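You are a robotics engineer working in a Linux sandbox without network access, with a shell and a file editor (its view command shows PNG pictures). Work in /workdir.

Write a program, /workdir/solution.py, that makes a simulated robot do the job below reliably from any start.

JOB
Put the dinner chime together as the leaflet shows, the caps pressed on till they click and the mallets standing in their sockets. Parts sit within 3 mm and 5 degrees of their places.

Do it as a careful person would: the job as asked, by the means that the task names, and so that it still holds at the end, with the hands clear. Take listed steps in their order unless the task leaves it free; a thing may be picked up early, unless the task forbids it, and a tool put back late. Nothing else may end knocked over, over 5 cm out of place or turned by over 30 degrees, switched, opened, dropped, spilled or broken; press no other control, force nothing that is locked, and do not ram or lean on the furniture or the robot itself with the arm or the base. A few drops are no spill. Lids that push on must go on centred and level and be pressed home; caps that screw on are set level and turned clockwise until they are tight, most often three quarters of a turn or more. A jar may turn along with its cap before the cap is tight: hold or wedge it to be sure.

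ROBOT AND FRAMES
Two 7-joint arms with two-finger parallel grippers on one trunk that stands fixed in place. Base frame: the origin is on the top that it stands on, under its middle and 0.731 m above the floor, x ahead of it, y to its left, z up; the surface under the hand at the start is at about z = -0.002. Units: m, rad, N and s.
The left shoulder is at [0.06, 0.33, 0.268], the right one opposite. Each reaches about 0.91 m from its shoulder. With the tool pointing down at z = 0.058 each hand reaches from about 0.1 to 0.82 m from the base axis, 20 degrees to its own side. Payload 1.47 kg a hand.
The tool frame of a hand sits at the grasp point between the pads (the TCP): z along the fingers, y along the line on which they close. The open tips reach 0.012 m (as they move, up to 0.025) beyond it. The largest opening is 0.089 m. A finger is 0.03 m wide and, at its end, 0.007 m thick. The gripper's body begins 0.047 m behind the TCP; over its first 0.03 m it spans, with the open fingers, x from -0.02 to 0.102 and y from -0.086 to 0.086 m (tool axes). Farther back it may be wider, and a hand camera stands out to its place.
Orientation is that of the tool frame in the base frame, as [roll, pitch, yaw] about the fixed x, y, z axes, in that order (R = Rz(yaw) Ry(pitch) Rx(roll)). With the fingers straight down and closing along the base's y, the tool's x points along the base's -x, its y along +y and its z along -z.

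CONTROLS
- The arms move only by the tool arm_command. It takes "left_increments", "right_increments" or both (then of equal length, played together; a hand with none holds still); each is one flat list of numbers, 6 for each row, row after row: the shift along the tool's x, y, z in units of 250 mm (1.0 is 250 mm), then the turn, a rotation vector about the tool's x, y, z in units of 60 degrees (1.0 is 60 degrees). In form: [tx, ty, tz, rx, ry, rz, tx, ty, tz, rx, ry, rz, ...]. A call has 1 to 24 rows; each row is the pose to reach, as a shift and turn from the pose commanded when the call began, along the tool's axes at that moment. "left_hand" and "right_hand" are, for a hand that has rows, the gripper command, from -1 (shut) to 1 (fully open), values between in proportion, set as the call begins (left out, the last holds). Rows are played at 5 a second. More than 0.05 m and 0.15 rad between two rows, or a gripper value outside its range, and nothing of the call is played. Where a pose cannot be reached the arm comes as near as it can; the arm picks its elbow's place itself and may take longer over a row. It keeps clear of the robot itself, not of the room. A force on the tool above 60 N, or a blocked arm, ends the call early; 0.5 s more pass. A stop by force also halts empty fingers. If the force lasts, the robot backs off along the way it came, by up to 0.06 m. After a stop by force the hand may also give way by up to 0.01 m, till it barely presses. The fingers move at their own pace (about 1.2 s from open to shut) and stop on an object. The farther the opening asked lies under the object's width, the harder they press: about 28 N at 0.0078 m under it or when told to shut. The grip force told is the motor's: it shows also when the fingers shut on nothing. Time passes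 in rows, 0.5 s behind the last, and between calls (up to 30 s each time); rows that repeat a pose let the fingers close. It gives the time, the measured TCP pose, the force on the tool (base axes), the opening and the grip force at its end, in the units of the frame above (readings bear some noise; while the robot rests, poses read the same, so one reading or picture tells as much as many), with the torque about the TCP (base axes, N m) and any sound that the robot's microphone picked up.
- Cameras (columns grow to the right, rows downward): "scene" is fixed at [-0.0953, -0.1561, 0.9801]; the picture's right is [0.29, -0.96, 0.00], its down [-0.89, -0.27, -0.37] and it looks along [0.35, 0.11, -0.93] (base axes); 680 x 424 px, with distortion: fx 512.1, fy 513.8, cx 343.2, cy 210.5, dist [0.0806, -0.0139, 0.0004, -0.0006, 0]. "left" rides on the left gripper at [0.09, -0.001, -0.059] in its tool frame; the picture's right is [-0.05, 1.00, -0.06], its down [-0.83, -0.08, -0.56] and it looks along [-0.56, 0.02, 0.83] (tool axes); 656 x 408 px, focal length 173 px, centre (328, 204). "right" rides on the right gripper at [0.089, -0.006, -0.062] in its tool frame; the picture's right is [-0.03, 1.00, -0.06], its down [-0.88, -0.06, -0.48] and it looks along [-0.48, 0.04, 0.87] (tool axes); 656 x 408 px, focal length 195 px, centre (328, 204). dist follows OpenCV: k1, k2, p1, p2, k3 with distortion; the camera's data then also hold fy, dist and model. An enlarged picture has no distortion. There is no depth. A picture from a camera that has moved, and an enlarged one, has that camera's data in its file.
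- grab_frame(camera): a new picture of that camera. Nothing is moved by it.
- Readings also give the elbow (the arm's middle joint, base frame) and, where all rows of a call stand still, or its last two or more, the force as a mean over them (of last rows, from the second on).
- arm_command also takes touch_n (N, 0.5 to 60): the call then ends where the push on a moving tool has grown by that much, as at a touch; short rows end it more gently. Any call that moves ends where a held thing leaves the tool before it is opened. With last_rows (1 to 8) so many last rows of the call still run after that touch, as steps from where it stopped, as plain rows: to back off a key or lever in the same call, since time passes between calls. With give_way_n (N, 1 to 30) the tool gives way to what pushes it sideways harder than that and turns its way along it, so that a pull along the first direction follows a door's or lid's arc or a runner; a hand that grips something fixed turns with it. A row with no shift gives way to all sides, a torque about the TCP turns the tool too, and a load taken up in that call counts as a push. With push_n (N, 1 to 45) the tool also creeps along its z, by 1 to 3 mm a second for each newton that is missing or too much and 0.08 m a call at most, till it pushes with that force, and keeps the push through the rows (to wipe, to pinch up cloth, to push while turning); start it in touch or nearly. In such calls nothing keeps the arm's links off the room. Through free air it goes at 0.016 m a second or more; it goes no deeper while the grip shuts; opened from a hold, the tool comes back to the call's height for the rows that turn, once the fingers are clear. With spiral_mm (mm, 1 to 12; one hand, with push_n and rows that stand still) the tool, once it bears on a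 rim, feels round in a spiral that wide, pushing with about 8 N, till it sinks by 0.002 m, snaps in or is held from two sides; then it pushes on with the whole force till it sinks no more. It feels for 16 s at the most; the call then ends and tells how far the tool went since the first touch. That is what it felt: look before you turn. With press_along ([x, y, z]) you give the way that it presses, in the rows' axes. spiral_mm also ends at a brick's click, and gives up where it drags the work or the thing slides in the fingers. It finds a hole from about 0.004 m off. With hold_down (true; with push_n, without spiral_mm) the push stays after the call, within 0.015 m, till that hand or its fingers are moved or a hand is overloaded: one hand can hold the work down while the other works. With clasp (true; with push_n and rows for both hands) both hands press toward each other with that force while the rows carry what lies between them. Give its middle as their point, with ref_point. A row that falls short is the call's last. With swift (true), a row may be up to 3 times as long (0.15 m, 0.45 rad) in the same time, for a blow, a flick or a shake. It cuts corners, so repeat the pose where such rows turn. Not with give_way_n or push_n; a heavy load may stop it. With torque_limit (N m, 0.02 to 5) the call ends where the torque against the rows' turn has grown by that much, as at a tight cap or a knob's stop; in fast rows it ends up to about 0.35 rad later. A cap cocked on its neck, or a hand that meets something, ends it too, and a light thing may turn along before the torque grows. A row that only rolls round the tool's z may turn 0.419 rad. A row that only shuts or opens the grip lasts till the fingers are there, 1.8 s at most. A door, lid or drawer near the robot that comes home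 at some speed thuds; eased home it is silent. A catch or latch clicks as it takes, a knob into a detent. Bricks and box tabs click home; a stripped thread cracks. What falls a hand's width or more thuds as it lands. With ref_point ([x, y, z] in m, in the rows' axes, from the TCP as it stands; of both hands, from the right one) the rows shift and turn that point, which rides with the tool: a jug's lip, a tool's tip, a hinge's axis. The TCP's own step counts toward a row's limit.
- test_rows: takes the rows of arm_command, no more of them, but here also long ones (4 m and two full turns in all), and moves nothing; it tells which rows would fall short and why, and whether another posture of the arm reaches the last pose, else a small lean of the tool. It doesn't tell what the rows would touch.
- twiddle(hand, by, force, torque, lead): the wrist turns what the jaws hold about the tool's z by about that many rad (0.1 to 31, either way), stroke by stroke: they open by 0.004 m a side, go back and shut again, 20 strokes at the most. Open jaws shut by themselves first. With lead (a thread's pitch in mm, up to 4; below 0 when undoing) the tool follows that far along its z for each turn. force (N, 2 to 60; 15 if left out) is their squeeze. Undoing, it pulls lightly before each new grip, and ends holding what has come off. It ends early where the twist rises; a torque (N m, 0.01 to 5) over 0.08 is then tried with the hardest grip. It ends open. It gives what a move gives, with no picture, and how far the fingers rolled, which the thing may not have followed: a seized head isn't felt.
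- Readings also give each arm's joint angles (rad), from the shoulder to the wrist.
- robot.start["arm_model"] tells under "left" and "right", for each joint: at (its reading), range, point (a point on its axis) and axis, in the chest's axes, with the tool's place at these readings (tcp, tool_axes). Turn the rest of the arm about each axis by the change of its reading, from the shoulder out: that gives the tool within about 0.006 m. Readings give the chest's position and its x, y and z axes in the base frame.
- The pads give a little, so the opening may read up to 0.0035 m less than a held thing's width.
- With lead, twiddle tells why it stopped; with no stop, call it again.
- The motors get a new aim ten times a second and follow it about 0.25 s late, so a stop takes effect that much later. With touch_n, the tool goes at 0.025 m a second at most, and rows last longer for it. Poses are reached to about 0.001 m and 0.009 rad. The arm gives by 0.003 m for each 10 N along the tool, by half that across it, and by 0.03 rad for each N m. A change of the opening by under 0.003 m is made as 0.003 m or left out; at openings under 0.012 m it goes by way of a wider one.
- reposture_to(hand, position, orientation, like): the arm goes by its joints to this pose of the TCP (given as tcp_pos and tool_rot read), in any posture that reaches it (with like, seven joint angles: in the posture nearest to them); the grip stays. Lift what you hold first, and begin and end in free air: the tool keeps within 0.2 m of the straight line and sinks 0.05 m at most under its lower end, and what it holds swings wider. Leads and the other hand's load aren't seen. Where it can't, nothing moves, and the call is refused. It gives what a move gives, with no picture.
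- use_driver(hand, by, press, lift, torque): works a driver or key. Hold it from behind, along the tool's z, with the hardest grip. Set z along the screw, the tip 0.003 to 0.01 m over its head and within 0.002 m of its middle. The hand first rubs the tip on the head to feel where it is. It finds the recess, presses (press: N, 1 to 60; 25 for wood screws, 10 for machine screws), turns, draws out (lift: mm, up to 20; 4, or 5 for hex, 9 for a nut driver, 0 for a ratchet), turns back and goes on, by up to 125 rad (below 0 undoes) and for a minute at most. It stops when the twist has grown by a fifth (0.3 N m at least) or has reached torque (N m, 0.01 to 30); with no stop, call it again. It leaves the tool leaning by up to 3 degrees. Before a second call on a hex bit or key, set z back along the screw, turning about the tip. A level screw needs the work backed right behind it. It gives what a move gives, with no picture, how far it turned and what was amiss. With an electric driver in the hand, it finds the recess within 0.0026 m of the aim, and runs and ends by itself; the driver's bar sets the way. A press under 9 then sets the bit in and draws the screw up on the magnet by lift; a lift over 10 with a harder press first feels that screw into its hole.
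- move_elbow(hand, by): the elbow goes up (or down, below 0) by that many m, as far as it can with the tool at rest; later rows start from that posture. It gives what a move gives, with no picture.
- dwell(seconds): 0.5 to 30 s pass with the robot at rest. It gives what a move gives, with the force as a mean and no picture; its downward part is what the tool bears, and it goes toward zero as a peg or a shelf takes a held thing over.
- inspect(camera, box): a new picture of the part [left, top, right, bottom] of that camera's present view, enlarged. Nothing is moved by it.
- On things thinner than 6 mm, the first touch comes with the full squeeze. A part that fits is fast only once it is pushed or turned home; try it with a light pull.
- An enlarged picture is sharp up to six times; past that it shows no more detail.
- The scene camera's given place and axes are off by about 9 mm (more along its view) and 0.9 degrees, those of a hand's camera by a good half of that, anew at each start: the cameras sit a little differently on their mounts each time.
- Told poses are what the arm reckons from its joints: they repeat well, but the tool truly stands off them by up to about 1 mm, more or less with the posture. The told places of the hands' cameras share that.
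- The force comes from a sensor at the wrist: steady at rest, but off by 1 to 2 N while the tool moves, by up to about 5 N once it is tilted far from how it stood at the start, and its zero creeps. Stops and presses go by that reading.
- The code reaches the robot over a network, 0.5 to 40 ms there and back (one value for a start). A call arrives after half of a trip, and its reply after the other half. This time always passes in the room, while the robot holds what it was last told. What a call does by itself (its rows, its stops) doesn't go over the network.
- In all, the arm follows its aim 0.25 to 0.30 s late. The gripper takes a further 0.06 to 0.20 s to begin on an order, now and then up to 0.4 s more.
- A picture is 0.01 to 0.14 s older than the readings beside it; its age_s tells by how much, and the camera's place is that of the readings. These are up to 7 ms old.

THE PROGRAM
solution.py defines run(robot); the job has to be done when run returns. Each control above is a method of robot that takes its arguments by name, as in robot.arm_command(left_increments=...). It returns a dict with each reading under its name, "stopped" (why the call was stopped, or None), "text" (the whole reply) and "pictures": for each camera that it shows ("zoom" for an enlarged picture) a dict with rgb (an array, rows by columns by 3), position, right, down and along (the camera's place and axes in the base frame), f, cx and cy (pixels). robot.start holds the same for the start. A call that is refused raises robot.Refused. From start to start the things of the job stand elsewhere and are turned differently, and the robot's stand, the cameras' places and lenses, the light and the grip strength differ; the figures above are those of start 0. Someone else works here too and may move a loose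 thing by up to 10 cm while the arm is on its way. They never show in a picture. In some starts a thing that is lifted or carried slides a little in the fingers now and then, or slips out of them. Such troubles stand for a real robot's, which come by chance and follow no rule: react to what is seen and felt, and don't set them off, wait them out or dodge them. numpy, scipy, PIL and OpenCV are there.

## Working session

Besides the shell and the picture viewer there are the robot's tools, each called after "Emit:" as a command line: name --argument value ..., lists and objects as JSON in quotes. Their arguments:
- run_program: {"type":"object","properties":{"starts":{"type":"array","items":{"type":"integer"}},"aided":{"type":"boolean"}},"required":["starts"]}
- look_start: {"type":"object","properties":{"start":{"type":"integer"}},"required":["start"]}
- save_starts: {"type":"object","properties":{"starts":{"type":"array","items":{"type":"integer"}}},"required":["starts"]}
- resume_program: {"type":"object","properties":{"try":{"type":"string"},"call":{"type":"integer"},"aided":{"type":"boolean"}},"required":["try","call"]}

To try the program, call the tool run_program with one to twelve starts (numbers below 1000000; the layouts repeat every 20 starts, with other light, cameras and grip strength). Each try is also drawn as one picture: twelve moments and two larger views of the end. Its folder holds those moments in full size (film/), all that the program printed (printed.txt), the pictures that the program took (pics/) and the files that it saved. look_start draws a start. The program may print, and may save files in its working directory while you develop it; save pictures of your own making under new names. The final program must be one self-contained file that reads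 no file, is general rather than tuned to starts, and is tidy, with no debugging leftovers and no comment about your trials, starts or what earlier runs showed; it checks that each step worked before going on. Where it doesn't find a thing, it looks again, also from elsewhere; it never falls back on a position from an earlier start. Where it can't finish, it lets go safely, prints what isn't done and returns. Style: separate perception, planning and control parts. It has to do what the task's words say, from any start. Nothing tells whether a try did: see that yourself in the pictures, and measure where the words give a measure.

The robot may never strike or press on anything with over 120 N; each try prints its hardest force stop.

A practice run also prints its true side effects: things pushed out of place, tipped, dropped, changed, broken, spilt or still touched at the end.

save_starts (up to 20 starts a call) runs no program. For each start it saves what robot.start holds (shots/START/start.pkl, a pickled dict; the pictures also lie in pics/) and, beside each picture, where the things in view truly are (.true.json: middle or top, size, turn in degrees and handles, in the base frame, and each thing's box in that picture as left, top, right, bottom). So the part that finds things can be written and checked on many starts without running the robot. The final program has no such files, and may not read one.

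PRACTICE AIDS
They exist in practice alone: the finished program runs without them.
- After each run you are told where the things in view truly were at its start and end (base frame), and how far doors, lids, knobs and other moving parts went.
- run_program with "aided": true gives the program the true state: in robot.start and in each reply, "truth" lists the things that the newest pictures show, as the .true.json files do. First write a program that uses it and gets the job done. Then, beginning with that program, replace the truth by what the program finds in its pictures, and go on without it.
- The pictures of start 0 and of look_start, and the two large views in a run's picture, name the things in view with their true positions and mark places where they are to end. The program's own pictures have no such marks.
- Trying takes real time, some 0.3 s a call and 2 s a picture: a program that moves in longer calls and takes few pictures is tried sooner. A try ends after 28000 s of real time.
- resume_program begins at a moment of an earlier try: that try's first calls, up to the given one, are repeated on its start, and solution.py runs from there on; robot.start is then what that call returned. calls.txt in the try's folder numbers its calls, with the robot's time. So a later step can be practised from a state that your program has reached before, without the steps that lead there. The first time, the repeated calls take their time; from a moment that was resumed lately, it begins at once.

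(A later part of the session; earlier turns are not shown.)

```bash
cd /workdir/dev && sed -n 1,300p src/40_control.py
```

```text
# =============================================================================
# Control: one arm
# =============================================================================

class Setback(Exception):
    """A step has not worked out; another go at it may."""


class Arm:
    """Moves one arm, keeps its readings and takes its camera's pictures."""

    def __init__(self, robot, side):
        self.robot, self.side = robot, side
        self.outward = 1 if side == 'left' else -1
        self.clicked = False
        self.load = None
        self.take(robot.start)
        self.aim = self.tool
        self.camera = Camera(robot.start['pictures'][side], self.tool)
        chest = Pose(np.array(robot.start['chest position']), np.transpose(robot.start['chest axes']))
        self.linkage = Linkage(robot.start['arm_model'][side], chest)
        self.rest = Pose(self.linkage.shoulder + (0.26, 0.07 * self.outward, 0.04),
                         pointing(70 * DEG * self.outward))

    def take(self, reply):
        def reading(name):
            return np.array(reply[f'{self.side}_{name}'], float)

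        self.tool = Pose(reading('tcp_pos'), Rotation.from_euler('xyz', reading('tool_rot')).as_matrix())
        self.width, self.joints = float(reading('width')), reading('joint angles')
        self.force = reading('contact_force')
        self.clicked |= any(sound in str(reply.get('heard')) for sound in ('snap', 'click'))

    def rows(self, poses):
        """These poses as the rows of a call."""
        rows = [np.zeros(6)]
        for pose in map(self.aim.seeing, poses):
            spin = turn_of(pose.R)
            spin = min((spin, spin - 2 * np.pi * unit(spin)), key=lambda s: distance(s, rows[-1][3:] * 60 * DEG))
            rows.append(np.r_[pose.p / 0.25, spin / (60 * DEG)])
        return {f'{self.side}_increments': np.ravel(rows[1:]).tolist()}

    def reaches(self, poses):
        some = [poses[k] for k in np.unique(np.linspace(0, len(poses) - 1, 24).round().astype(int))]
        try:
            return 'every row is in reach' in self.robot.test_rows(**self.rows(some))['text']
        except self.robot.Refused:
            return False

    def play(self, poses, **options):
        """Plays the rows that lead through these poses and comes to rest; False if it is stopped."""
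        steps = [step for a, b in zip([self.aim] + poses, poses) for step in between(a, b, 0.04, 0.14)]
        steps += steps[-1:] * 2
        for k in range(0, len(steps), 20):
            reply = self.robot.arm_command(**self.rows(steps[k:k + 20]), **options)
            self.take(reply)
            if reply['stopped']:
                self.aim = self.tool
                return False
            self.aim = steps[k:k + 20][-1]
        return True

    def move(self, *poses):
        """Goes through free air, and keeps what it takes to be commanded in step with the readings."""
        for _ in range(3):
            arrived = self.play(list(poses))
            self.check_load()
            if not arrived:
                raise Setback(f'the {self.side} arm was stopped on its way')
            shift, spin = self.tool.p - self.aim.p, turn_of(self.tool.R @ self.aim.R.T)
            if np.linalg.norm(shift) < 2 * MM and np.linalg.norm(spin) < 0.015:
                self.aim = Pose(self.aim.p + 0.3 * shift, turn(0.3 * spin) @ self.aim.R)
                return
            self.aim, poses = self.tool, poses[-1:]
        raise Setback(f'the {self.side} arm did not get to its pose')

    def feel(self, shift, force):
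        """Goes straight on by `shift`, or till it meets this force; True if it met it."""
        start, way = self.aim, unit(shift)
        met = not self.play([start.shifted(shift)], touch_n=force)
        if met:
            self.aim = start.shifted(way * ((self.tool.p - start.p) @ way))
        return met

    def open_to(self, opening):
        if abs(opening - self.width) > 1 * MM:
            self.play([self.aim], **{f'{self.side}_hand': float(2 * opening / MAX_OPENING - 1)})

    def check_load(self):
        if self.load and abs(self.width - self.load.girth + 1 * MM) > 3 * MM:
            kind, self.load = self.load.kind, None
            raise Setback(f'the fingers do not hold the {kind} part')

    def look(self, points=None, margin=0.0):
        """A new view; one enlarged to these points and a margin round them, if any are given."""
        if points is None:
            picture = self.robot.grab_frame(camera=self.side)['pictures'][self.side]
        else:
            points = np.concatenate([np.reshape(points, (-1, 3)) + margin * way for way in (*compass(4), UP, -UP)])
            box = self.camera.window(self.tool, points)
            picture = self.robot.inspect(camera=self.side, box=box)['pictures']['zoom']
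        return View(picture, self.camera, self.tool, self.width)

    def skin(self):
        """Points all over the hand and its load, in the tool frame."""
        return np.concatenate([*hand_skin(self.width), self.load.skin[::7] if self.load else NO_POINTS])

    def route_to(self, goal, room):
        return route(self.linkage, self.aim, self.joints, goal, room, self.skin())

    def choose(self, ways, costs, room):
        """The index of the cheapest of some short ways that is in reach, with the route to its start."""
        for index in np.argsort(costs)[:30]:
            if costs[index] < 250:
                way_there = self.route_to(ways[index][0], room)
                if self.reaches(way_there + ways[index][1:]):
                    return index, way_there
        raise Setback(f'the {self.side} arm finds no pose in reach')

    def unwind(self):
        """Takes up the resting pose with the elbow up and the wrist within its range."""
        position = [float(x) for x in self.rest.p]
        orientation = Rotation.from_matrix(self.rest.R).as_euler('xyz').tolist()
        like = self.linkage.postures([self.rest])[0][0].tolist()
        self.take(self.robot.reposture_to(hand=self.side, position=position, orientation=orientation, like=like))
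        self.aim = self.tool


# =============================================================================
# Control: looking about
# =============================================================================

# Views of the box for calibration: the arguments of vantage, with headings to the arm's own side.
CALIBRATION_VIEWS = ((0.28, 15, 10, 14, -30), (0.28, 15, 10, 14, 30), (0.25, 50, -20, 12, 0), (0.21, 85, 30, 28, 0),
                     (0.26, 110, -5, 38, 0), (0.20, 140, 8, 16, 0), (0.28, 175, 5, 14, -30), (0.28, 175, 5, 14, 30))
# Stations for surveying an arm's side: the place looked at (x, y to that side) and the heading.
MIDDLE_STATIONS = ((0.22, 0.0, 10), (0.30, -0.10, 70), (0.38, 0.0, 170))
FIRST_STATIONS = ((0.30, 0.17, 140), (0.36, 0.38, 95), (0.24, 0.29, 55))
FURTHER_STATIONS = ((0.20, 0.08, 90), (0.38, 0.05, 60), (0.44, 0.28, 90), (0.34, 0.50, 110), (0.22, 0.42, 160))


class Scout:
    """Takes the cameras where they are needed, and keeps the bench up to date."""

    def __init__(self, arms, bench):
        self.arms, self.bench = arms, bench
        self.wide_views = []

    def call(self, arm):
        """Makes room for this arm, or for none, by sending the others to rest."""
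        for other in self.arms:
            if other is not arm and distance(other.aim.p, other.rest.p) > 0.01:
                other.move(*other.route_to(other.rest, self.bench.room()))
        return arm

    def arm_at(self, point):
        return self.call(min(self.arms, key=lambda arm: distance(arm.linkage.shoulder, point)))

    def tour(self, arm, poses):
        """Takes the arm to each of these poses that is in its reach, and yields there."""
        self.call(arm)
        room = self.bench.room()
        for pose in poses:
            way = arm.route_to(pose, room)
            if arm.reaches(way):
                arm.move(*way)
                yield pose

    def stations(self, arm, stations):
        return self.tour(arm, [vantage(arm.camera, np.array([x, y * arm.outward, 0]), 0.33,
                                       heading * arm.outward, 16, 20) for x, y, heading in stations])

    def stereo(self, arm, points, margin, reach):
        """Two enlarged views of these points from above, a hand's breadth apart."""
        room, middle = self.bench.room(), (points.min(0) + points.max(0)) / 2
        ways, costs = [], []
        for heading, tilt, more in product(range(0, 360, 20), (8, -8, -24), (0, 0.06)):
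            pose = vantage(arm.camera, middle, reach + more, heading, tilt)
            ways.append([pose.shifted(sign * 0.3 * (reach + more) * pose.R[:, 1]) for sign in (1, -1)])
            costs.append((8 - tilt) / 8 + 40 * more)
        for poses in zip(*ways):
            costs = costs + room.crowding(poses, arm.width) + arm.linkage.strain(poses, arm.joints) / 2
        index, way_there = arm.choose(ways, costs, room)
        views = []
        for way in (way_there, ways[index][1:]):
            arm.move(*way)
            views.append(arm.look(points, margin))
        return views

    def get_bearings(self):
        """Calibrates the cameras on the box, and finds the parts and what stands round them."""
        self.wide_views = []
        for arm in self.arms:
            arm.camera.balance(arm.look())
        self.seek_box()
        self.calibrate()
        for arm in reversed(self.arms):
            self.survey(arm, FIRST_STATIONS, False, self.wide_views)
        for view in self.wide_views:
            view.refresh()
        self.bench.clutter = clutter(self.wide_views, self.bench.table, self.bench.box)

    def seek_box(self):
        """Finds the box roughly, wherever it stands."""
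        for arm in sorted(self.arms, key=lambda arm: not arm.load):
            for _ in self.stations(arm, MIDDLE_STATIONS):
                box = find_box(arm.look(), self.bench.box, self.bench.covered)
                if box:
                    self.bench.box = box
                    return
        raise Setback('the box is not to be seen')

    def calibrate(self):
        """Fits the errors of both cameras, and the box's size and height, to views from all round."""
        box, views = self.bench.box, []
        for arm in self.arms:
            poses = [vantage(arm.camera, box.p, reach, heading * arm.outward, *angles)
                     for reach, heading, *angles in CALIBRATION_VIEWS]
            for pose in self.tour(arm, poses):
                views.append(arm.look(box.skin[::50], 0.012))
                if pose in poses[:2]:
                    self.wide_views.append(arm.look())
        box = calibrated([arm.camera for arm in self.arms], views)
        if box is None:
            raise Setback('the views of the box do not agree')
        self.bench.box = box

    def find(self, kind, views, levels, area):
        """The loose parts of a kind in these views."""
        seated = [seat.part(self.bench.box) for seat in self.bench.filled if seat.kind == kind]
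        return [part for part in find_parts(kind, views, self.bench.box, levels, area)
                if all(distance(part.mark, other.mark) > 0.01 for other in seated)]

    def survey(self, arm, stations, everywhere, wide_views=None):
        """Looks over an arm's side of the bench for the loose parts and the trays' woodwork."""
        bench = self.bench
        (near, _), (far, side) = WORK_AREA
        area = tuple(zip((near, far), sorted((-0.12 * arm.outward, side * arm.outward))))
        views = []
        for _ in self.stations(arm, stations):
            below = (arm.tool.outer(arm.camera.mount.p) * (1, 1, 0) + (0.3, 0.28 * arm.outward, 0)) / 2
            views.append(arm.look(below + 0.25 * compass(8)))
            if wide_views is not None:
                wide_views.append(arm.look())

        def inside(points):
            return ((points[..., :2] > area[0]) & (points[..., :2] < area[1])).all(-1)

        found = []
        for kind in ('mallet', 'cap', *BAR_LENGTH):
            if kind not in bench.covered:
                found += self.find(kind, views, bench.levels(kind, everywhere), area)
            if kind == 'mallet' and found and not bench.filled:
                bench.box = replace(bench.box, tall=found[0].tall)
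        bench.loose = found + [part for part in bench.loose if part.mark[1] * arm.outward < 0
                               and all(distance(part.mark, other.mark) > 0.012 for other in found)]
        wood = tray_woodwork(views, bench.table, bench.box.tall, area)
        for part in (bench.box, *found):
            margin = 0.02 if part is bench.box else 4 * MM
            wood = wood[np.isinf(cKDTree(part.skin[:, :2]).query(wood[:, :2], distance_upper_bound=margin)[0])]
        bench.woodwork = np.concatenate([bench.woodwork[~inside(bench.woodwork)], wood])

    def examine(self, rough):
        """Measures a part from close by; None if it is no longer about where it was seen."""
        arm = self.arm_at(rough.mark)
        arm.open_to(0.03)
        views = self.stereo(arm, rough.skin[::20], 0.025, 0.17 if rough.kind == 'cap' else 0.2)
        self.bench.loose.remove(rough)
        area = (rough.mark[:2] - 0.05, rough.mark[:2] + 0.05)
        for part in self.find(rough.kind, views, [rough.mark[2]], area):
            if distance(part.mark, rough.mark) < 0.015:
                self.bench.loose.append(part)
                return part
        return None

    def locate(self, kind):
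        """A loose part of this kind, freshly measured. It is sought ever farther till it is found."""
        arms = self.arms if kind in BAR_LENGTH else self.arms[::-1]
        searches = [None, (arms[0], FIRST_STATIONS, False)]
        searches += [(arm, stations, True) for stations, arm in product((FURTHER_STATIONS, FIRST_STATIONS), arms)]
        for search in searches:
            if search:
                self.survey(*search)
            known = sorted((part for part in self.bench.loose if part.kind == kind), key=lambda part: -part.match)
            for rough in known[:3 if search else 1]:
                part = self.examine(rough)
                if part:
                    return part
        raise Setback('it is not to be found')

    def track_box(self, views, hidden_by=()):
        """Updates the box's place from these views; False if they don't show it about where it was."""
        bench = self.bench
        upright = [seat.part(bench.box) for seat in bench.filled if seat not in BAR_SEATS]
        views = [view.without((*hidden_by, *upright)) for view in views]
        box = fit(bench.box, views, (2 * MM, 2 * MM, 0, 0, 0, 1 * DEG, 0, 0), covered=bench.covered)
        if box.match > 0.55:
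            bench.box = box
        return box.match > 0.55
```

```bash
cd /workdir/dev && sed -n 300,560p src/40_control.py; cat src/90_debug.py
```

```text
    def view_box(self, arm):
        """Two views of the box from above, which also tell anew where it stands."""
        bench = self.bench
        for _ in range(3):
            parts = [bench.box, *(seat.part(bench.box) for seat in bench.filled)]
            views = self.stereo(self.call(arm), np.concatenate([part.skin[::50] for part in parts]), 0.015, 0.26)
            if self.track_box(views):
                return views
            self.seek_box()
        raise Setback('the box is not to be seen clearly')

    def audit(self, arm):
        """Looks whether the parts are in their seats, and strikes off those that are not."""
        bench = self.bench
        views = self.view_box(arm)
        parts = {seat: seat.part(bench.box) for seat in bench.filled}
        for seat, part in parts.items():
            others = [parts[other] for other in parts if other is not seat and other not in BAR_SEATS]
            if not sits(part, [view.without(others) for view in views]):
                bench.filled.remove(seat)


# =============================================================================
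# Control: the job
# =============================================================================

class Assembly:
    """Takes the parts to their seats in the leaflet's order."""

    def __init__(self, robot):
        self.troubles = (Setback, robot.Refused)
        self.arms = [Arm(robot, side) for side in ('left', 'right')]
        self.bench = Bench([(0, 0)] + [arm.linkage.shoulder[:2] for arm in self.arms])
        self.scout = Scout(self.arms, self.bench)
        self.clicked = []
        self.failed_grips = []
        self.taken_at = None

    def undone(self):
        missing = [f'{seat.name} is not in its place' for seat in BAR_SEATS + CAP_SEATS + MALLET_SEATS
                   if seat not in self.bench.filled]
        return missing + [f'{seat.name} has not clicked' for seat in CAP_SEATS
                          if seat in self.bench.filled and seat not in self.clicked]

    def work(self):
        for arm in sorted(self.arms, key=lambda arm: -arm.aim.p[1] * arm.outward):
            arm.unwind()
        self.persist('getting the bearings', 3, self.scout.get_bearings)
        left, right = self.arms
        for seats, arm in ((BAR_SEATS, left), (CAP_SEATS, right), (MALLET_SEATS, right)):
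            for _ in range(3):
                for seat in seats:
                    if seat not in self.bench.filled:
                        self.persist(f'fitting {seat.name}', 6, self.fit_part, seat)
                    if seat in CAP_SEATS and seat not in self.clicked:
                        self.persist(f'pressing {seat.name}', 3, self.press, arm, seat)
                self.persist('checking the chime', 3, self.scout.audit, arm)
                if all(seat in self.bench.filled for seat in seats):
                    break

    def persist(self, what, goes, step, *arguments):
        """Has so many goes at a step, and frees the hands after each that fails."""
        for _ in range(goes):
            try:
                return step(*arguments)
            except self.troubles as trouble:
                print(f'While {what}: {trouble}.')
                self.free_hands()
        raise Setback(f'{what} has failed {goes} times')

    def free_hands(self):
        """Puts what a hand still holds back where it was taken."""
        for arm in self.arms:
            try:
                if arm.load:
                    arm.move(*arm.route_to(self.taken_at.shifted(UP * 0.03), self.bench.room()))
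                    self.set_down(arm, 0.035)
            except self.troubles:
                if arm.load:
                    self.set_down(arm, arm.aim.p[2])

    def fit_part(self, seat):
        part = self.scout.locate(seat.kind)
        for _ in range(4):
            if part.kind != 'cap' or stands(part):
                break
            self.tip_over(part)
            part = self.scout.locate(seat.kind)
        else:
            raise Setback('the cap will not stand')
        arm = self.scout.arm_at(part.mark)
        self.pick(arm, part, seatings(seat, self.bench.box)[::2 if seat in MALLET_SEATS else 1])
        self.insert(arm, seat)

    def pick(self, arm, part, goals):
        """Takes a part with a grip that also serves to put it down in one of the poses `goals`."""
        room = self.bench.room(taking=part)
        options = grips(part)
        costs = grip_costs(options, part, goals, room, arm.linkage, arm.joints, self.failed_grips)
        ways = [[grip.tool.shifted(UP * 0.04), grip.tool] for grip in options]
        index, way_there = arm.choose(ways, costs, room)
        grip = options[index]
        arm.open_to(grip.opening)
        self.failed_grips.append(grip)
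        self.come_down(arm, way_there)
        seen = fit(part, [arm.look(part.skin[::20], 0.015)], (2 * MM, 2 * MM, 0, 0, 0, 2 * DEG, 0, 0))
        if seen.match < 0.55 or distance(seen.mark, part.mark) > 2.5 * MM:
            self.failed_grips.pop()
            raise Setback('it is no longer where it was seen')
        start = arm.aim
        arm.feel(grip.tool.p - start.p, 4)
        if arm.tool.p[2] - grip.tool.p[2] > 2 * MM:
            arm.move(start)
            raise Setback('the hand met something on its way down')
        arm.open_to(0)
        arm.load, arm.pinch = settled_in_grip(part, grip.point, arm.tool), arm.tool.inner(grip.point) * (1, 0, 1)
        self.taken_at = arm.aim
        try:
            arm.check_load()
        except Setback:
            arm.open_to(grip.opening)
            arm.move(start)
            raise
        arm.play([arm.aim.shifted(UP * 4 * MM), arm.aim.shifted(UP * 0.012), arm.aim.shifted(UP * 0.025)])
        arm.check_load()
        self.bench.loose.remove(part)
        self.failed_grips.pop()

    def come_down(self, arm, way):
        """Follows a route, and feels its way down the end of it, where unseen things might stand."""
        goal = way[-1]
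        safe = min(way[-2].p[2], self.bench.table + 0.13)
        if safe < goal.p[2] + 5 * MM:
            arm.move(*way)
            return
        above = goal.shifted(UP * (safe - goal.p[2]))
        arm.move(*way[:-1], above)
        if arm.feel(goal.p - arm.aim.p, 5):
            arm.move(above)
            raise Setback('the hand met something on its way down')

    def carry_over(self, arm, seat):
        """Carries the load to a little above its seat."""
        box, room = self.bench.box, self.bench.room()
        poses = [tool_for(arm.load, goal) for goal in seatings(seat, box)]
        costs = room.crowding(poses, release_opening(arm.load)) + arm.linkage.strain(poses, arm.joints)
        height = seat.entry * MM * box.tall + 0.014
        _, way = arm.choose([[pose.shifted(UP * height), pose] for pose in poses], costs, room)
        self.come_down(arm, way)

    def line_up(self, arm, seat):
        """Looks at the load and the box till the one hangs over its seat on the other.

        Gives the tool pose in which the load would be home.
        """
        for _ in range(5):
            held, box = arm.tool.carrying(arm.load), self.bench.box
            entry = seat.entry * MM * box.tall
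            close = arm.look(np.vstack([held.skin[::20], box.at(seat.place) + UP * entry]), 0.012)
            held = held_part(held, close, Pose(arm.tool.outer(arm.pinch), arm.tool.R))
            if held.match < 0.35:
                raise Setback('the part is not to be made out in the fingers')
            arm.load = arm.tool.seeing(held)
            if not self.scout.track_box([arm.look(box.skin[::50], 0.01), close], [held]):
                self.scout.view_box(arm)
                self.carry_over(arm, seat)
                continue
            home = tool_for(arm.load, nearest_seating(seat, self.bench.box, held))
            above = home.shifted(UP * (entry + 0.014))
            if distance(above.outer(arm.load.skin[::20]), held.skin[::20]).max() < 3 * MM:
                return home
            arm.move(above)
        raise Setback('the part does not line up with its seat')

    def insert(self, arm, seat):
        """Lowers the load into its seat. Where it lands on the pin or rim instead, it tries just beside."""
        self.carry_over(arm, seat)
        arm.clicked = False
        for along, across in ((0, 0), (0, 0), (1.5, 0), (-1.5, 0), (0, 1.5), (0, -1.5), (3, 0), (-3, 0)):
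            home = self.line_up(arm, seat)
            above, entry = arm.aim, seat.entry * MM * self.bench.box.tall
            sideways = unit(home.R[:, 1] * (1, 1, 0))
            home = home.shifted((across * sideways + along * np.cross(UP, sideways)) * MM)
            arm.move(home.shifted(UP * (entry + 4 * MM)))
            for force in (5, 8):
                arm.feel(UP * (home.p[2] - 3 * MM - arm.aim.p[2]), force)
                arm.check_load()
                if abs(arm.tool.p[2] - home.p[2]) < min(0.4 * entry, 5 * MM):
                    self.bench.filled.append(seat)
                    self.clicked = [other for other in self.clicked if other is not seat] + [seat] * arm.clicked
                    self.let_go(arm, release_opening(arm.load))
                    return
            arm.move(above)
        raise Setback('the part does not go down')

    def let_go(self, arm, opening):
        part, arm.load = arm.load, None
        arm.open_to(opening)
        back = -arm.aim.R[:, 2]
        arm.move(arm.aim.shifted(back * 0.012), arm.aim.shifted(back * (0.07 if part.kind == 'mallet' else 0.03)))

    def set_down(self, arm, drop):
        """Lowers the load till it touches, and leaves it there as a loose part."""
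        arm.feel(-UP * drop, 4)
        self.bench.loose.append(arm.tool.carrying(replace(arm.load, match=2.0)))
        self.let_go(arm, arm.load.girth + 0.008)

    def tip_over(self, cap):
        """Takes a cap that lies or stands on its head, and sets it down tipped onto its next face."""
        arm = self.scout.arm_at(cap.p)
        self.pick(arm, cap, [])
        room = self.bench.room()
        poses, costs = tipped_poses(arm.load, cap, room)
        costs = costs + room.crowding(poses, release_opening(cap)) + arm.linkage.strain(poses, arm.joints)
        _, way = arm.choose([[pose.shifted(UP * 0.025), pose] for pose in poses], costs, room)
        self.come_down(arm, way)
        self.set_down(arm, 0.04)

    def press(self, arm, seat):
        """Presses a cap with the shut fingers, harder and harder till it clicks."""
        self.scout.call(arm)
        room, cap = self.bench.room(), seat.part(self.bench.box)
        top = cap.at((0, 0, CAP[-1][0])) + UP * (finger_reach(0) + 2 * MM)
        poses = [Pose(top, pointing(heading * DEG)) for heading in range(0, 360, 15)]
        costs = room.crowding(poses, 0) + arm.linkage.strain(poses, arm.joints)
        _, way = arm.choose([[pose.shifted(UP * 0.014), pose] for pose in poses], costs, room)
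        arm.move(*way)
        arm.open_to(0)
        above, unloaded, arm.clicked = arm.aim, arm.force, False
        if arm.feel(-UP * 0.02, 4):
            touching = arm.aim
            for _ in range(16):
                push = arm.force - unloaded
                if arm.clicked or push[2] > 50:
                    break
                if not arm.play([arm.aim.shifted(push * (0.2, 0.2, 0) * MM - UP * 2 * MM)]):
                    break
            arm.play(between(arm.aim, touching, 5 * MM, 1))
        arm.move(above)
        if not arm.clicked:
            self.scout.audit(arm)
            raise Setback('it did not click')
        self.clicked.append(seat)


def run(robot):
    job = Assembly(robot)
    try:
        job.work()
    except job.troubles as trouble:
        print(f'Stopping: {trouble}.')
    try:
        job.free_hands()
        job.scout.call(None)
    except job.troubles as trouble:
        print(f'While clearing the hands away: {trouble}.')
    undone = job.undone()
    print('Not done: ' + '; '.join(undone) + '.' if undone else 'The chime is put together.')


# ---- development layer (never part of the final file) ----
import pickle, time, traceback, builtins
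np.set_printoptions(suppress=True, linewidth=200, precision=1)
_LOG = open('log.txt', 'w'); _VIEWS = []; _STATE = dict(truth=None, clock=0, calls=0)
def _log(*a):
    builtins.print(f"{_STATE['clock']:6.1f} c{_STATE['calls']} v{len(_VIEWS)-1}", *a, file=_LOG, flush=True)
def print(*a):
    builtins.print(*a); _log('PRINT', *a)
class _Robot:
    def __init__(s, r): s.r = r; s.start = r.start; s.Refused = r.Refused
    def __getattr__(s, n):
        def call(**k):
            _STATE['calls'] += 1
            try: r = getattr(s.r, n)(**k)
            except s.r.Refused as e:
                _log('REFUSED', n, e); raise
            _STATE['clock'] = r.get('clock', _STATE['clock'])
            if r.get('truth') and n in ('inspect', 'grab_frame'): _STATE['truth'] = r['truth']
            if n == 'test_rows' and 'every row' not in r['text']: _log('  short:', r['text'][:160].replace('\n', ' '))
            odd = {x: r[x] for x in r if x == 'heard' or 'reach' in x and n != 'test_rows'}
            if r['stopped'] and 'as much as was asked' not in r['stopped'] or odd: _log('  reply', r['stopped'], odd)
            return r
        return call
def _err(p):
    if p is None: return 'None'
    s = f'{p.kind} m{p.match:.2f} at{p.p*1000}'
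    name = {'box': 'chime box', 'cap': 'bar cap', 'mallet': 'chime mallet'}.get(p.kind, p.kind + ' spot tone bar')
    T = [t for t in _STATE['truth'] or [] if t['name'] == name]
    tilt = np.degrees(np.arccos(np.clip(p.R[2, 2], -1, 1)))
    if not T: return s + f' tilt{tilt:.1f}'
    c = p.at((0, 0, {'box': -9.5, 'cap': 0, 'mallet': 80}.get(p.kind, -4)))
    t = min(T, key=lambda t: distance(c, t['centre']))
    s += f" err{(c - t['centre'])*1000} tilt{tilt:.1f}/{t.get('tilt')}"
    if p.kind not in ('cap', 'mallet'): s += f" dyaw{(np.degrees(bearing(p.R[:, 0])) - t['yaw'] + 45) % 90 - 45:.1f}"
    if p.kind == 'mallet': s += f" tall{p.tall:.3f}/{t['size'][2]/.16:.3f}"
    return s
def _wrap(owner, name, after):
    g = owner if isinstance(owner, dict) else None
    f = g[name] if g else getattr(owner, name)
    def w(*a, **k):
        r = f(*a, **k); after(r, *a, **k); return r
    g.__setitem__(name, w) if g else setattr(owner, name, w)
def _pose(p):
    lean = swing(-UP, p.R[:, 2])
    return f'{p.p*1000} h{np.degrees(bearing(-lean.T @ p.R[:, 0])):.0f} tilt{np.degrees(np.arcsin(p.R[2, 0])):.0f} roll{np.degrees(np.arcsin(p.R[2, 1])):.0f}'
def _keep(v, arm, *a, **k):
    _VIEWS.append(dict(side=arm.side, rgb=cv2.imencode('.png', v.rgb)[1], told=(v.told.p, v.told.R), f=v.f, centre=v.centre, tool=(v.tool.p, v.tool.R),
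                       width=v.width, truth=_STATE['truth'], load=arm.load and vars(arm.load), pinch=getattr(arm, 'pinch', None), joints=arm.joints,
                       box=_JOB[0].bench.box and vars(_JOB[0].bench.box), filled=[s.name for s in _JOB[0].bench.filled]))
_JOB = []
_wrap(Assembly, '__init__', lambda r, s, *a: _JOB.append(s))
_wrap(Arm, 'look', _keep)
_wrap(Arm, 'choose', lambda r, s, ways, costs, room: _log(' choose', s.side, f'cost{costs[r[0]]:.1f} rank{int((costs < costs[r[0]]).sum())}', _pose(ways[r[0]][-1]), f'top{r[1][0].p[2]*1000:.0f} q{s.joints}'))
_wrap(Arm, 'feel', lambda r, s, shift, force: _log('  feel', r, f'of{shift[2]*1000:.1f} z{s.tool.p[2]*1000:.1f} w{s.width*1000:.1f} F{s.force}'))
_wrap(Scout, 'calibrate', lambda r, s: _log('cal', _err(s.bench.box), f'wide{s.bench.box.wide:.4f}', [a.camera.error * 1000 for a in s.arms]))
_wrap(Scout, 'seek_box', lambda r, s: _log('seek', _err(s.bench.box)))
_wrap(Scout, 'survey', lambda r, s, arm, *a: [_log('survey', arm.side, _err(p)) for p in s.bench.loose if p.p[1] * arm.outward > -0.12])
_wrap(Scout, 'examine', lambda r, *a: _log('examine', _err(r)))
_wrap(Scout, 'track_box', lambda r, s, *a: _log(' track', r, _err(s.bench.box)))
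_wrap(globals(), 'held_part', lambda r, p, v, *a: _log(' held', _err(r), 'moved', (r.p - p.p) @ v.tool.R * 1000, turn_of(r.R @ p.R.T) @ v.tool.R / DEG, f'w{v.width*1000:.1f}/{p.girth*1000:.1f}'))
_wrap(globals(), 'fit', lambda r, *a, **k: _STATE.__setitem__('fit', r))
_wrap(globals(), 'sits', lambda r, p, *a: _log(' sits', r, _err(_STATE['fit']), 'off', (_STATE['fit'].p - p.p) * 1000))
_wrap(Assembly, 'pick', lambda r, *a: _log(' picked; hover fit', _err(_STATE['fit'])))
_wrap(Assembly, 'insert', lambda r, s, arm, seat: _log('SEATED', seat.name))
_wrap(Arm, 'play', lambda r, s, *a, **k: np.linalg.norm(s.force) > 9 and _log('   force', s.force, s.tool.p * 1000))
_run = run
def run(robot):
    t0 = time.process_time()
    try: _run(_Robot(robot))
    except Exception: print(traceback.format_exc()[-900:])
    job = _JOB[0]
    print(f"clock {_STATE['clock']:.0f} calls {_STATE['calls']} views {len(_VIEWS)} cpu {time.process_time()-t0:.0f}")
    pickle.dump(dict(views=_VIEWS, cams={a.side: dict(mount=(a.camera.told_mount.p, a.camera.told_mount.R), f=a.camera.f, error=a.camera.error, white=a.camera.white) for a in job.arms},
                     clutter=job.bench.clutter.astype(np.float32), wood=job.bench.woodwork.astype(np.float32)), open('dump.pkl', 'wb'))
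```

```bash
cd /workdir/dev && cat build.sh ed.py rep.py off.py; ls .. ../tries 2>/dev/null | head -40
```

```text
#!/bin/sh
# build.sh [final]
cd /workdir/dev
if [ "$1" = final ]; then cat src/[0-8]*.py > ../solution.py; else cat src/*.py > ../solution.py; fi
python -m py_compile ../solution.py && wc -l ../solution.py; rm -rf ../__pycache__
import glob
def sub(old,new,count=1):
    hits=[(f,open(f).read()) for f in sorted(glob.glob('/workdir/dev/src/*.py'))]
    hits=[(f,s) for f,s in hits if old in s]
    n=sum(s.count(old) for f,s in hits)
    assert n==count or count==0 and n, (n,old[:80])
    for f,s in hits: open(f,'w').write(s.replace(old,new))
def block(start,end,new):
    hits=[(f,open(f).read()) for f in sorted(glob.glob('/workdir/dev/src/*.py'))]
    hits=[(f,s) for f,s in hits if start in s]
    assert len(hits)==1 and hits[0][1].count(start)==1,start
    f,s=hits[0]; a=s.index(start); b=s.index(end,a+len(start)) if end else len(s)
    open(f,'w').write(s[:a]+new+s[b:])
import sys,glob,re
for r in sorted(glob.glob(f'/workdir/runs/{sys.argv[1]}'),key=lambda r:int(r.split('start')[-1])):
    L=[re.sub(' +',' ',l).strip() for l in open(r+'/log.txt')]
    print('==',r.split('/')[-1],L[-1].split('PRINT')[-1])
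    for l in L:
        m=re.search(r' m(\d\.\d\d) ',l); m=float(m[1]) if m else 1
        e=re.search(r'err\[(.*?)\]',l); e=max(abs(float(x)) for x in e[1].split()) if e else 0
        c=re.search(r'cost([\d.]+) rank(\d+)',l)
        mv=re.search(r'moved \[(.*?)\] \[(.*?)\]',l); mv=max(abs(float(x)) for x in (mv[1]+' '+mv[2]).split()) if mv else 0
        if 'seek' in l or 'clock' in l or 'put together' in l: continue
        if ' survey' in l: show=e>5
        else: show=m<0.6 or e>2.0 or mv>2.5 or 'PRINT' in l or 'REFUSED' in l or ('reply' in l and 'snap' not in l) or 'None' in l and 'reply' not in l and 'tilt' not in l or c and (float(c[1])>30 or int(c[2])>0) or ' False ' in l and 'feel' not in l
        if show: print(re.sub(r' q\[.*','',l)[:170])
import pickle, glob, time, sys, warnings
src=''.join(open(f).read() for f in sorted(glob.glob('/workdir/dev/src/[0-8]*.py')))
open('/workdir/dev/sol.py','w').write(src)
sys.path.insert(0,'/workdir/dev')
from sol import *
def load(path):
    d=pickle.load(open(path,'rb')); cams={}; views=[]
    for side,(Rm,tm,f) in d['mount'].items():
        pic=dict(right=Rm[:,0],down=Rm[:,1],along=Rm[:,2],position=tm,f=f,rgb=np.zeros((408,656,3)))
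        cams[side]=Camera(pic,Pose(np.zeros(3),np.eye(3)))
    for e in d['log']:
        if 'read' not in e: continue
        s=e['side']; r=e['read'][s]
        tool=Pose(np.array(r[s+'_tcp_pos']),Rotation.from_euler('xyz',r[s+'_tool_rot']).as_matrix())
        v=View(e['pic'],cams[s],tool,r[s+'_width']); v.tag=e['tag']; v.side=s; views.append(v)
    return d,cams,views
def draw(v,parts=(),covered=(),gamma=.7,mask=True):
    im=(255*np.clip(v.rgb/v.camera.white/255,0,1)**gamma).astype(np.uint8)[:,:,::-1].copy()
    if mask: im[cv2.morphologyEx(v.open,cv2.MORPH_GRADIENT,np.ones((2,2)))>0]=(255,0,255)
    for p in parts:
        if p is None: continue
        for st in outline(p,v,covered):
            for q in v.project(p.at(st[0])).round().astype(int):
                if 0<=q[0]<im.shape[1] and 0<=q[1]<im.shape[0]: im[q[1],q[0]]=(0,255,0)
    return im
def sheet(ims,cols,name='/workdir/dev/a.png',scale=1):
    ims=[cv2.resize(i,None,fx=scale,fy=scale,interpolation=cv2.INTER_AREA) for i in ims]
    while len(ims)%cols: ims.append(ims[0]*0)
    cv2.imwrite(name,np.vstack([np.hstack(ims[k:k+cols]) for k in range(0,len(ims),cols)]))
def yaw(p): return np.degrees(np.arctan2(p.R[1,0],p.R[0,0]))
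np.set_printoptions(suppress=True,linewidth=200,precision=3)
ALL={s.name:s for s in BAR_SEATS+CAP_SEATS+MALLET_SEATS}
def dump(run):
    d=pickle.load(open(glob.glob(f'/workdir/runs/{run}/dump.pkl')[0],'rb')); cams={}; views=[]
    for side,c in d['cams'].items():
        p,R=c['mount']; cam=cams[side]=Camera(dict(right=R[:,0],down=R[:,1],along=R[:,2],position=p,f=c['f'],rgb=np.zeros((408,656,3))),Pose(np.zeros(3),np.eye(3)))
        cam.error,cam.white=c['error'],c['white']
    class L(dict):
        def __missing__(s,k):
            e=d['views'][k]; p,R=e['told']
            v=View(dict(right=R[:,0],down=R[:,1],along=R[:,2],position=p,f=e['f'],cx=e['centre'][0]+.5,cy=e['centre'][1]+.5,rgb=cv2.imdecode(e['rgb'],1)),cams[e['side']],Pose(*e['tool']),e['width'])
            v.side,v.truth,v.pinch,v.k=e['side'],e['truth'],e['pinch'],k
            v.load=e['load'] and Part(**e['load']); v.box=e['box'] and Part(**e['box']); v.filled=[ALL[n] for n in e['filled']]; v.covered=[x.kind for x in v.filled if x in BAR_SEATS]
            s[k]=v; return v
    return d,cams,L()
..:
dev
pics
runs
shots
solution.py
start0
```

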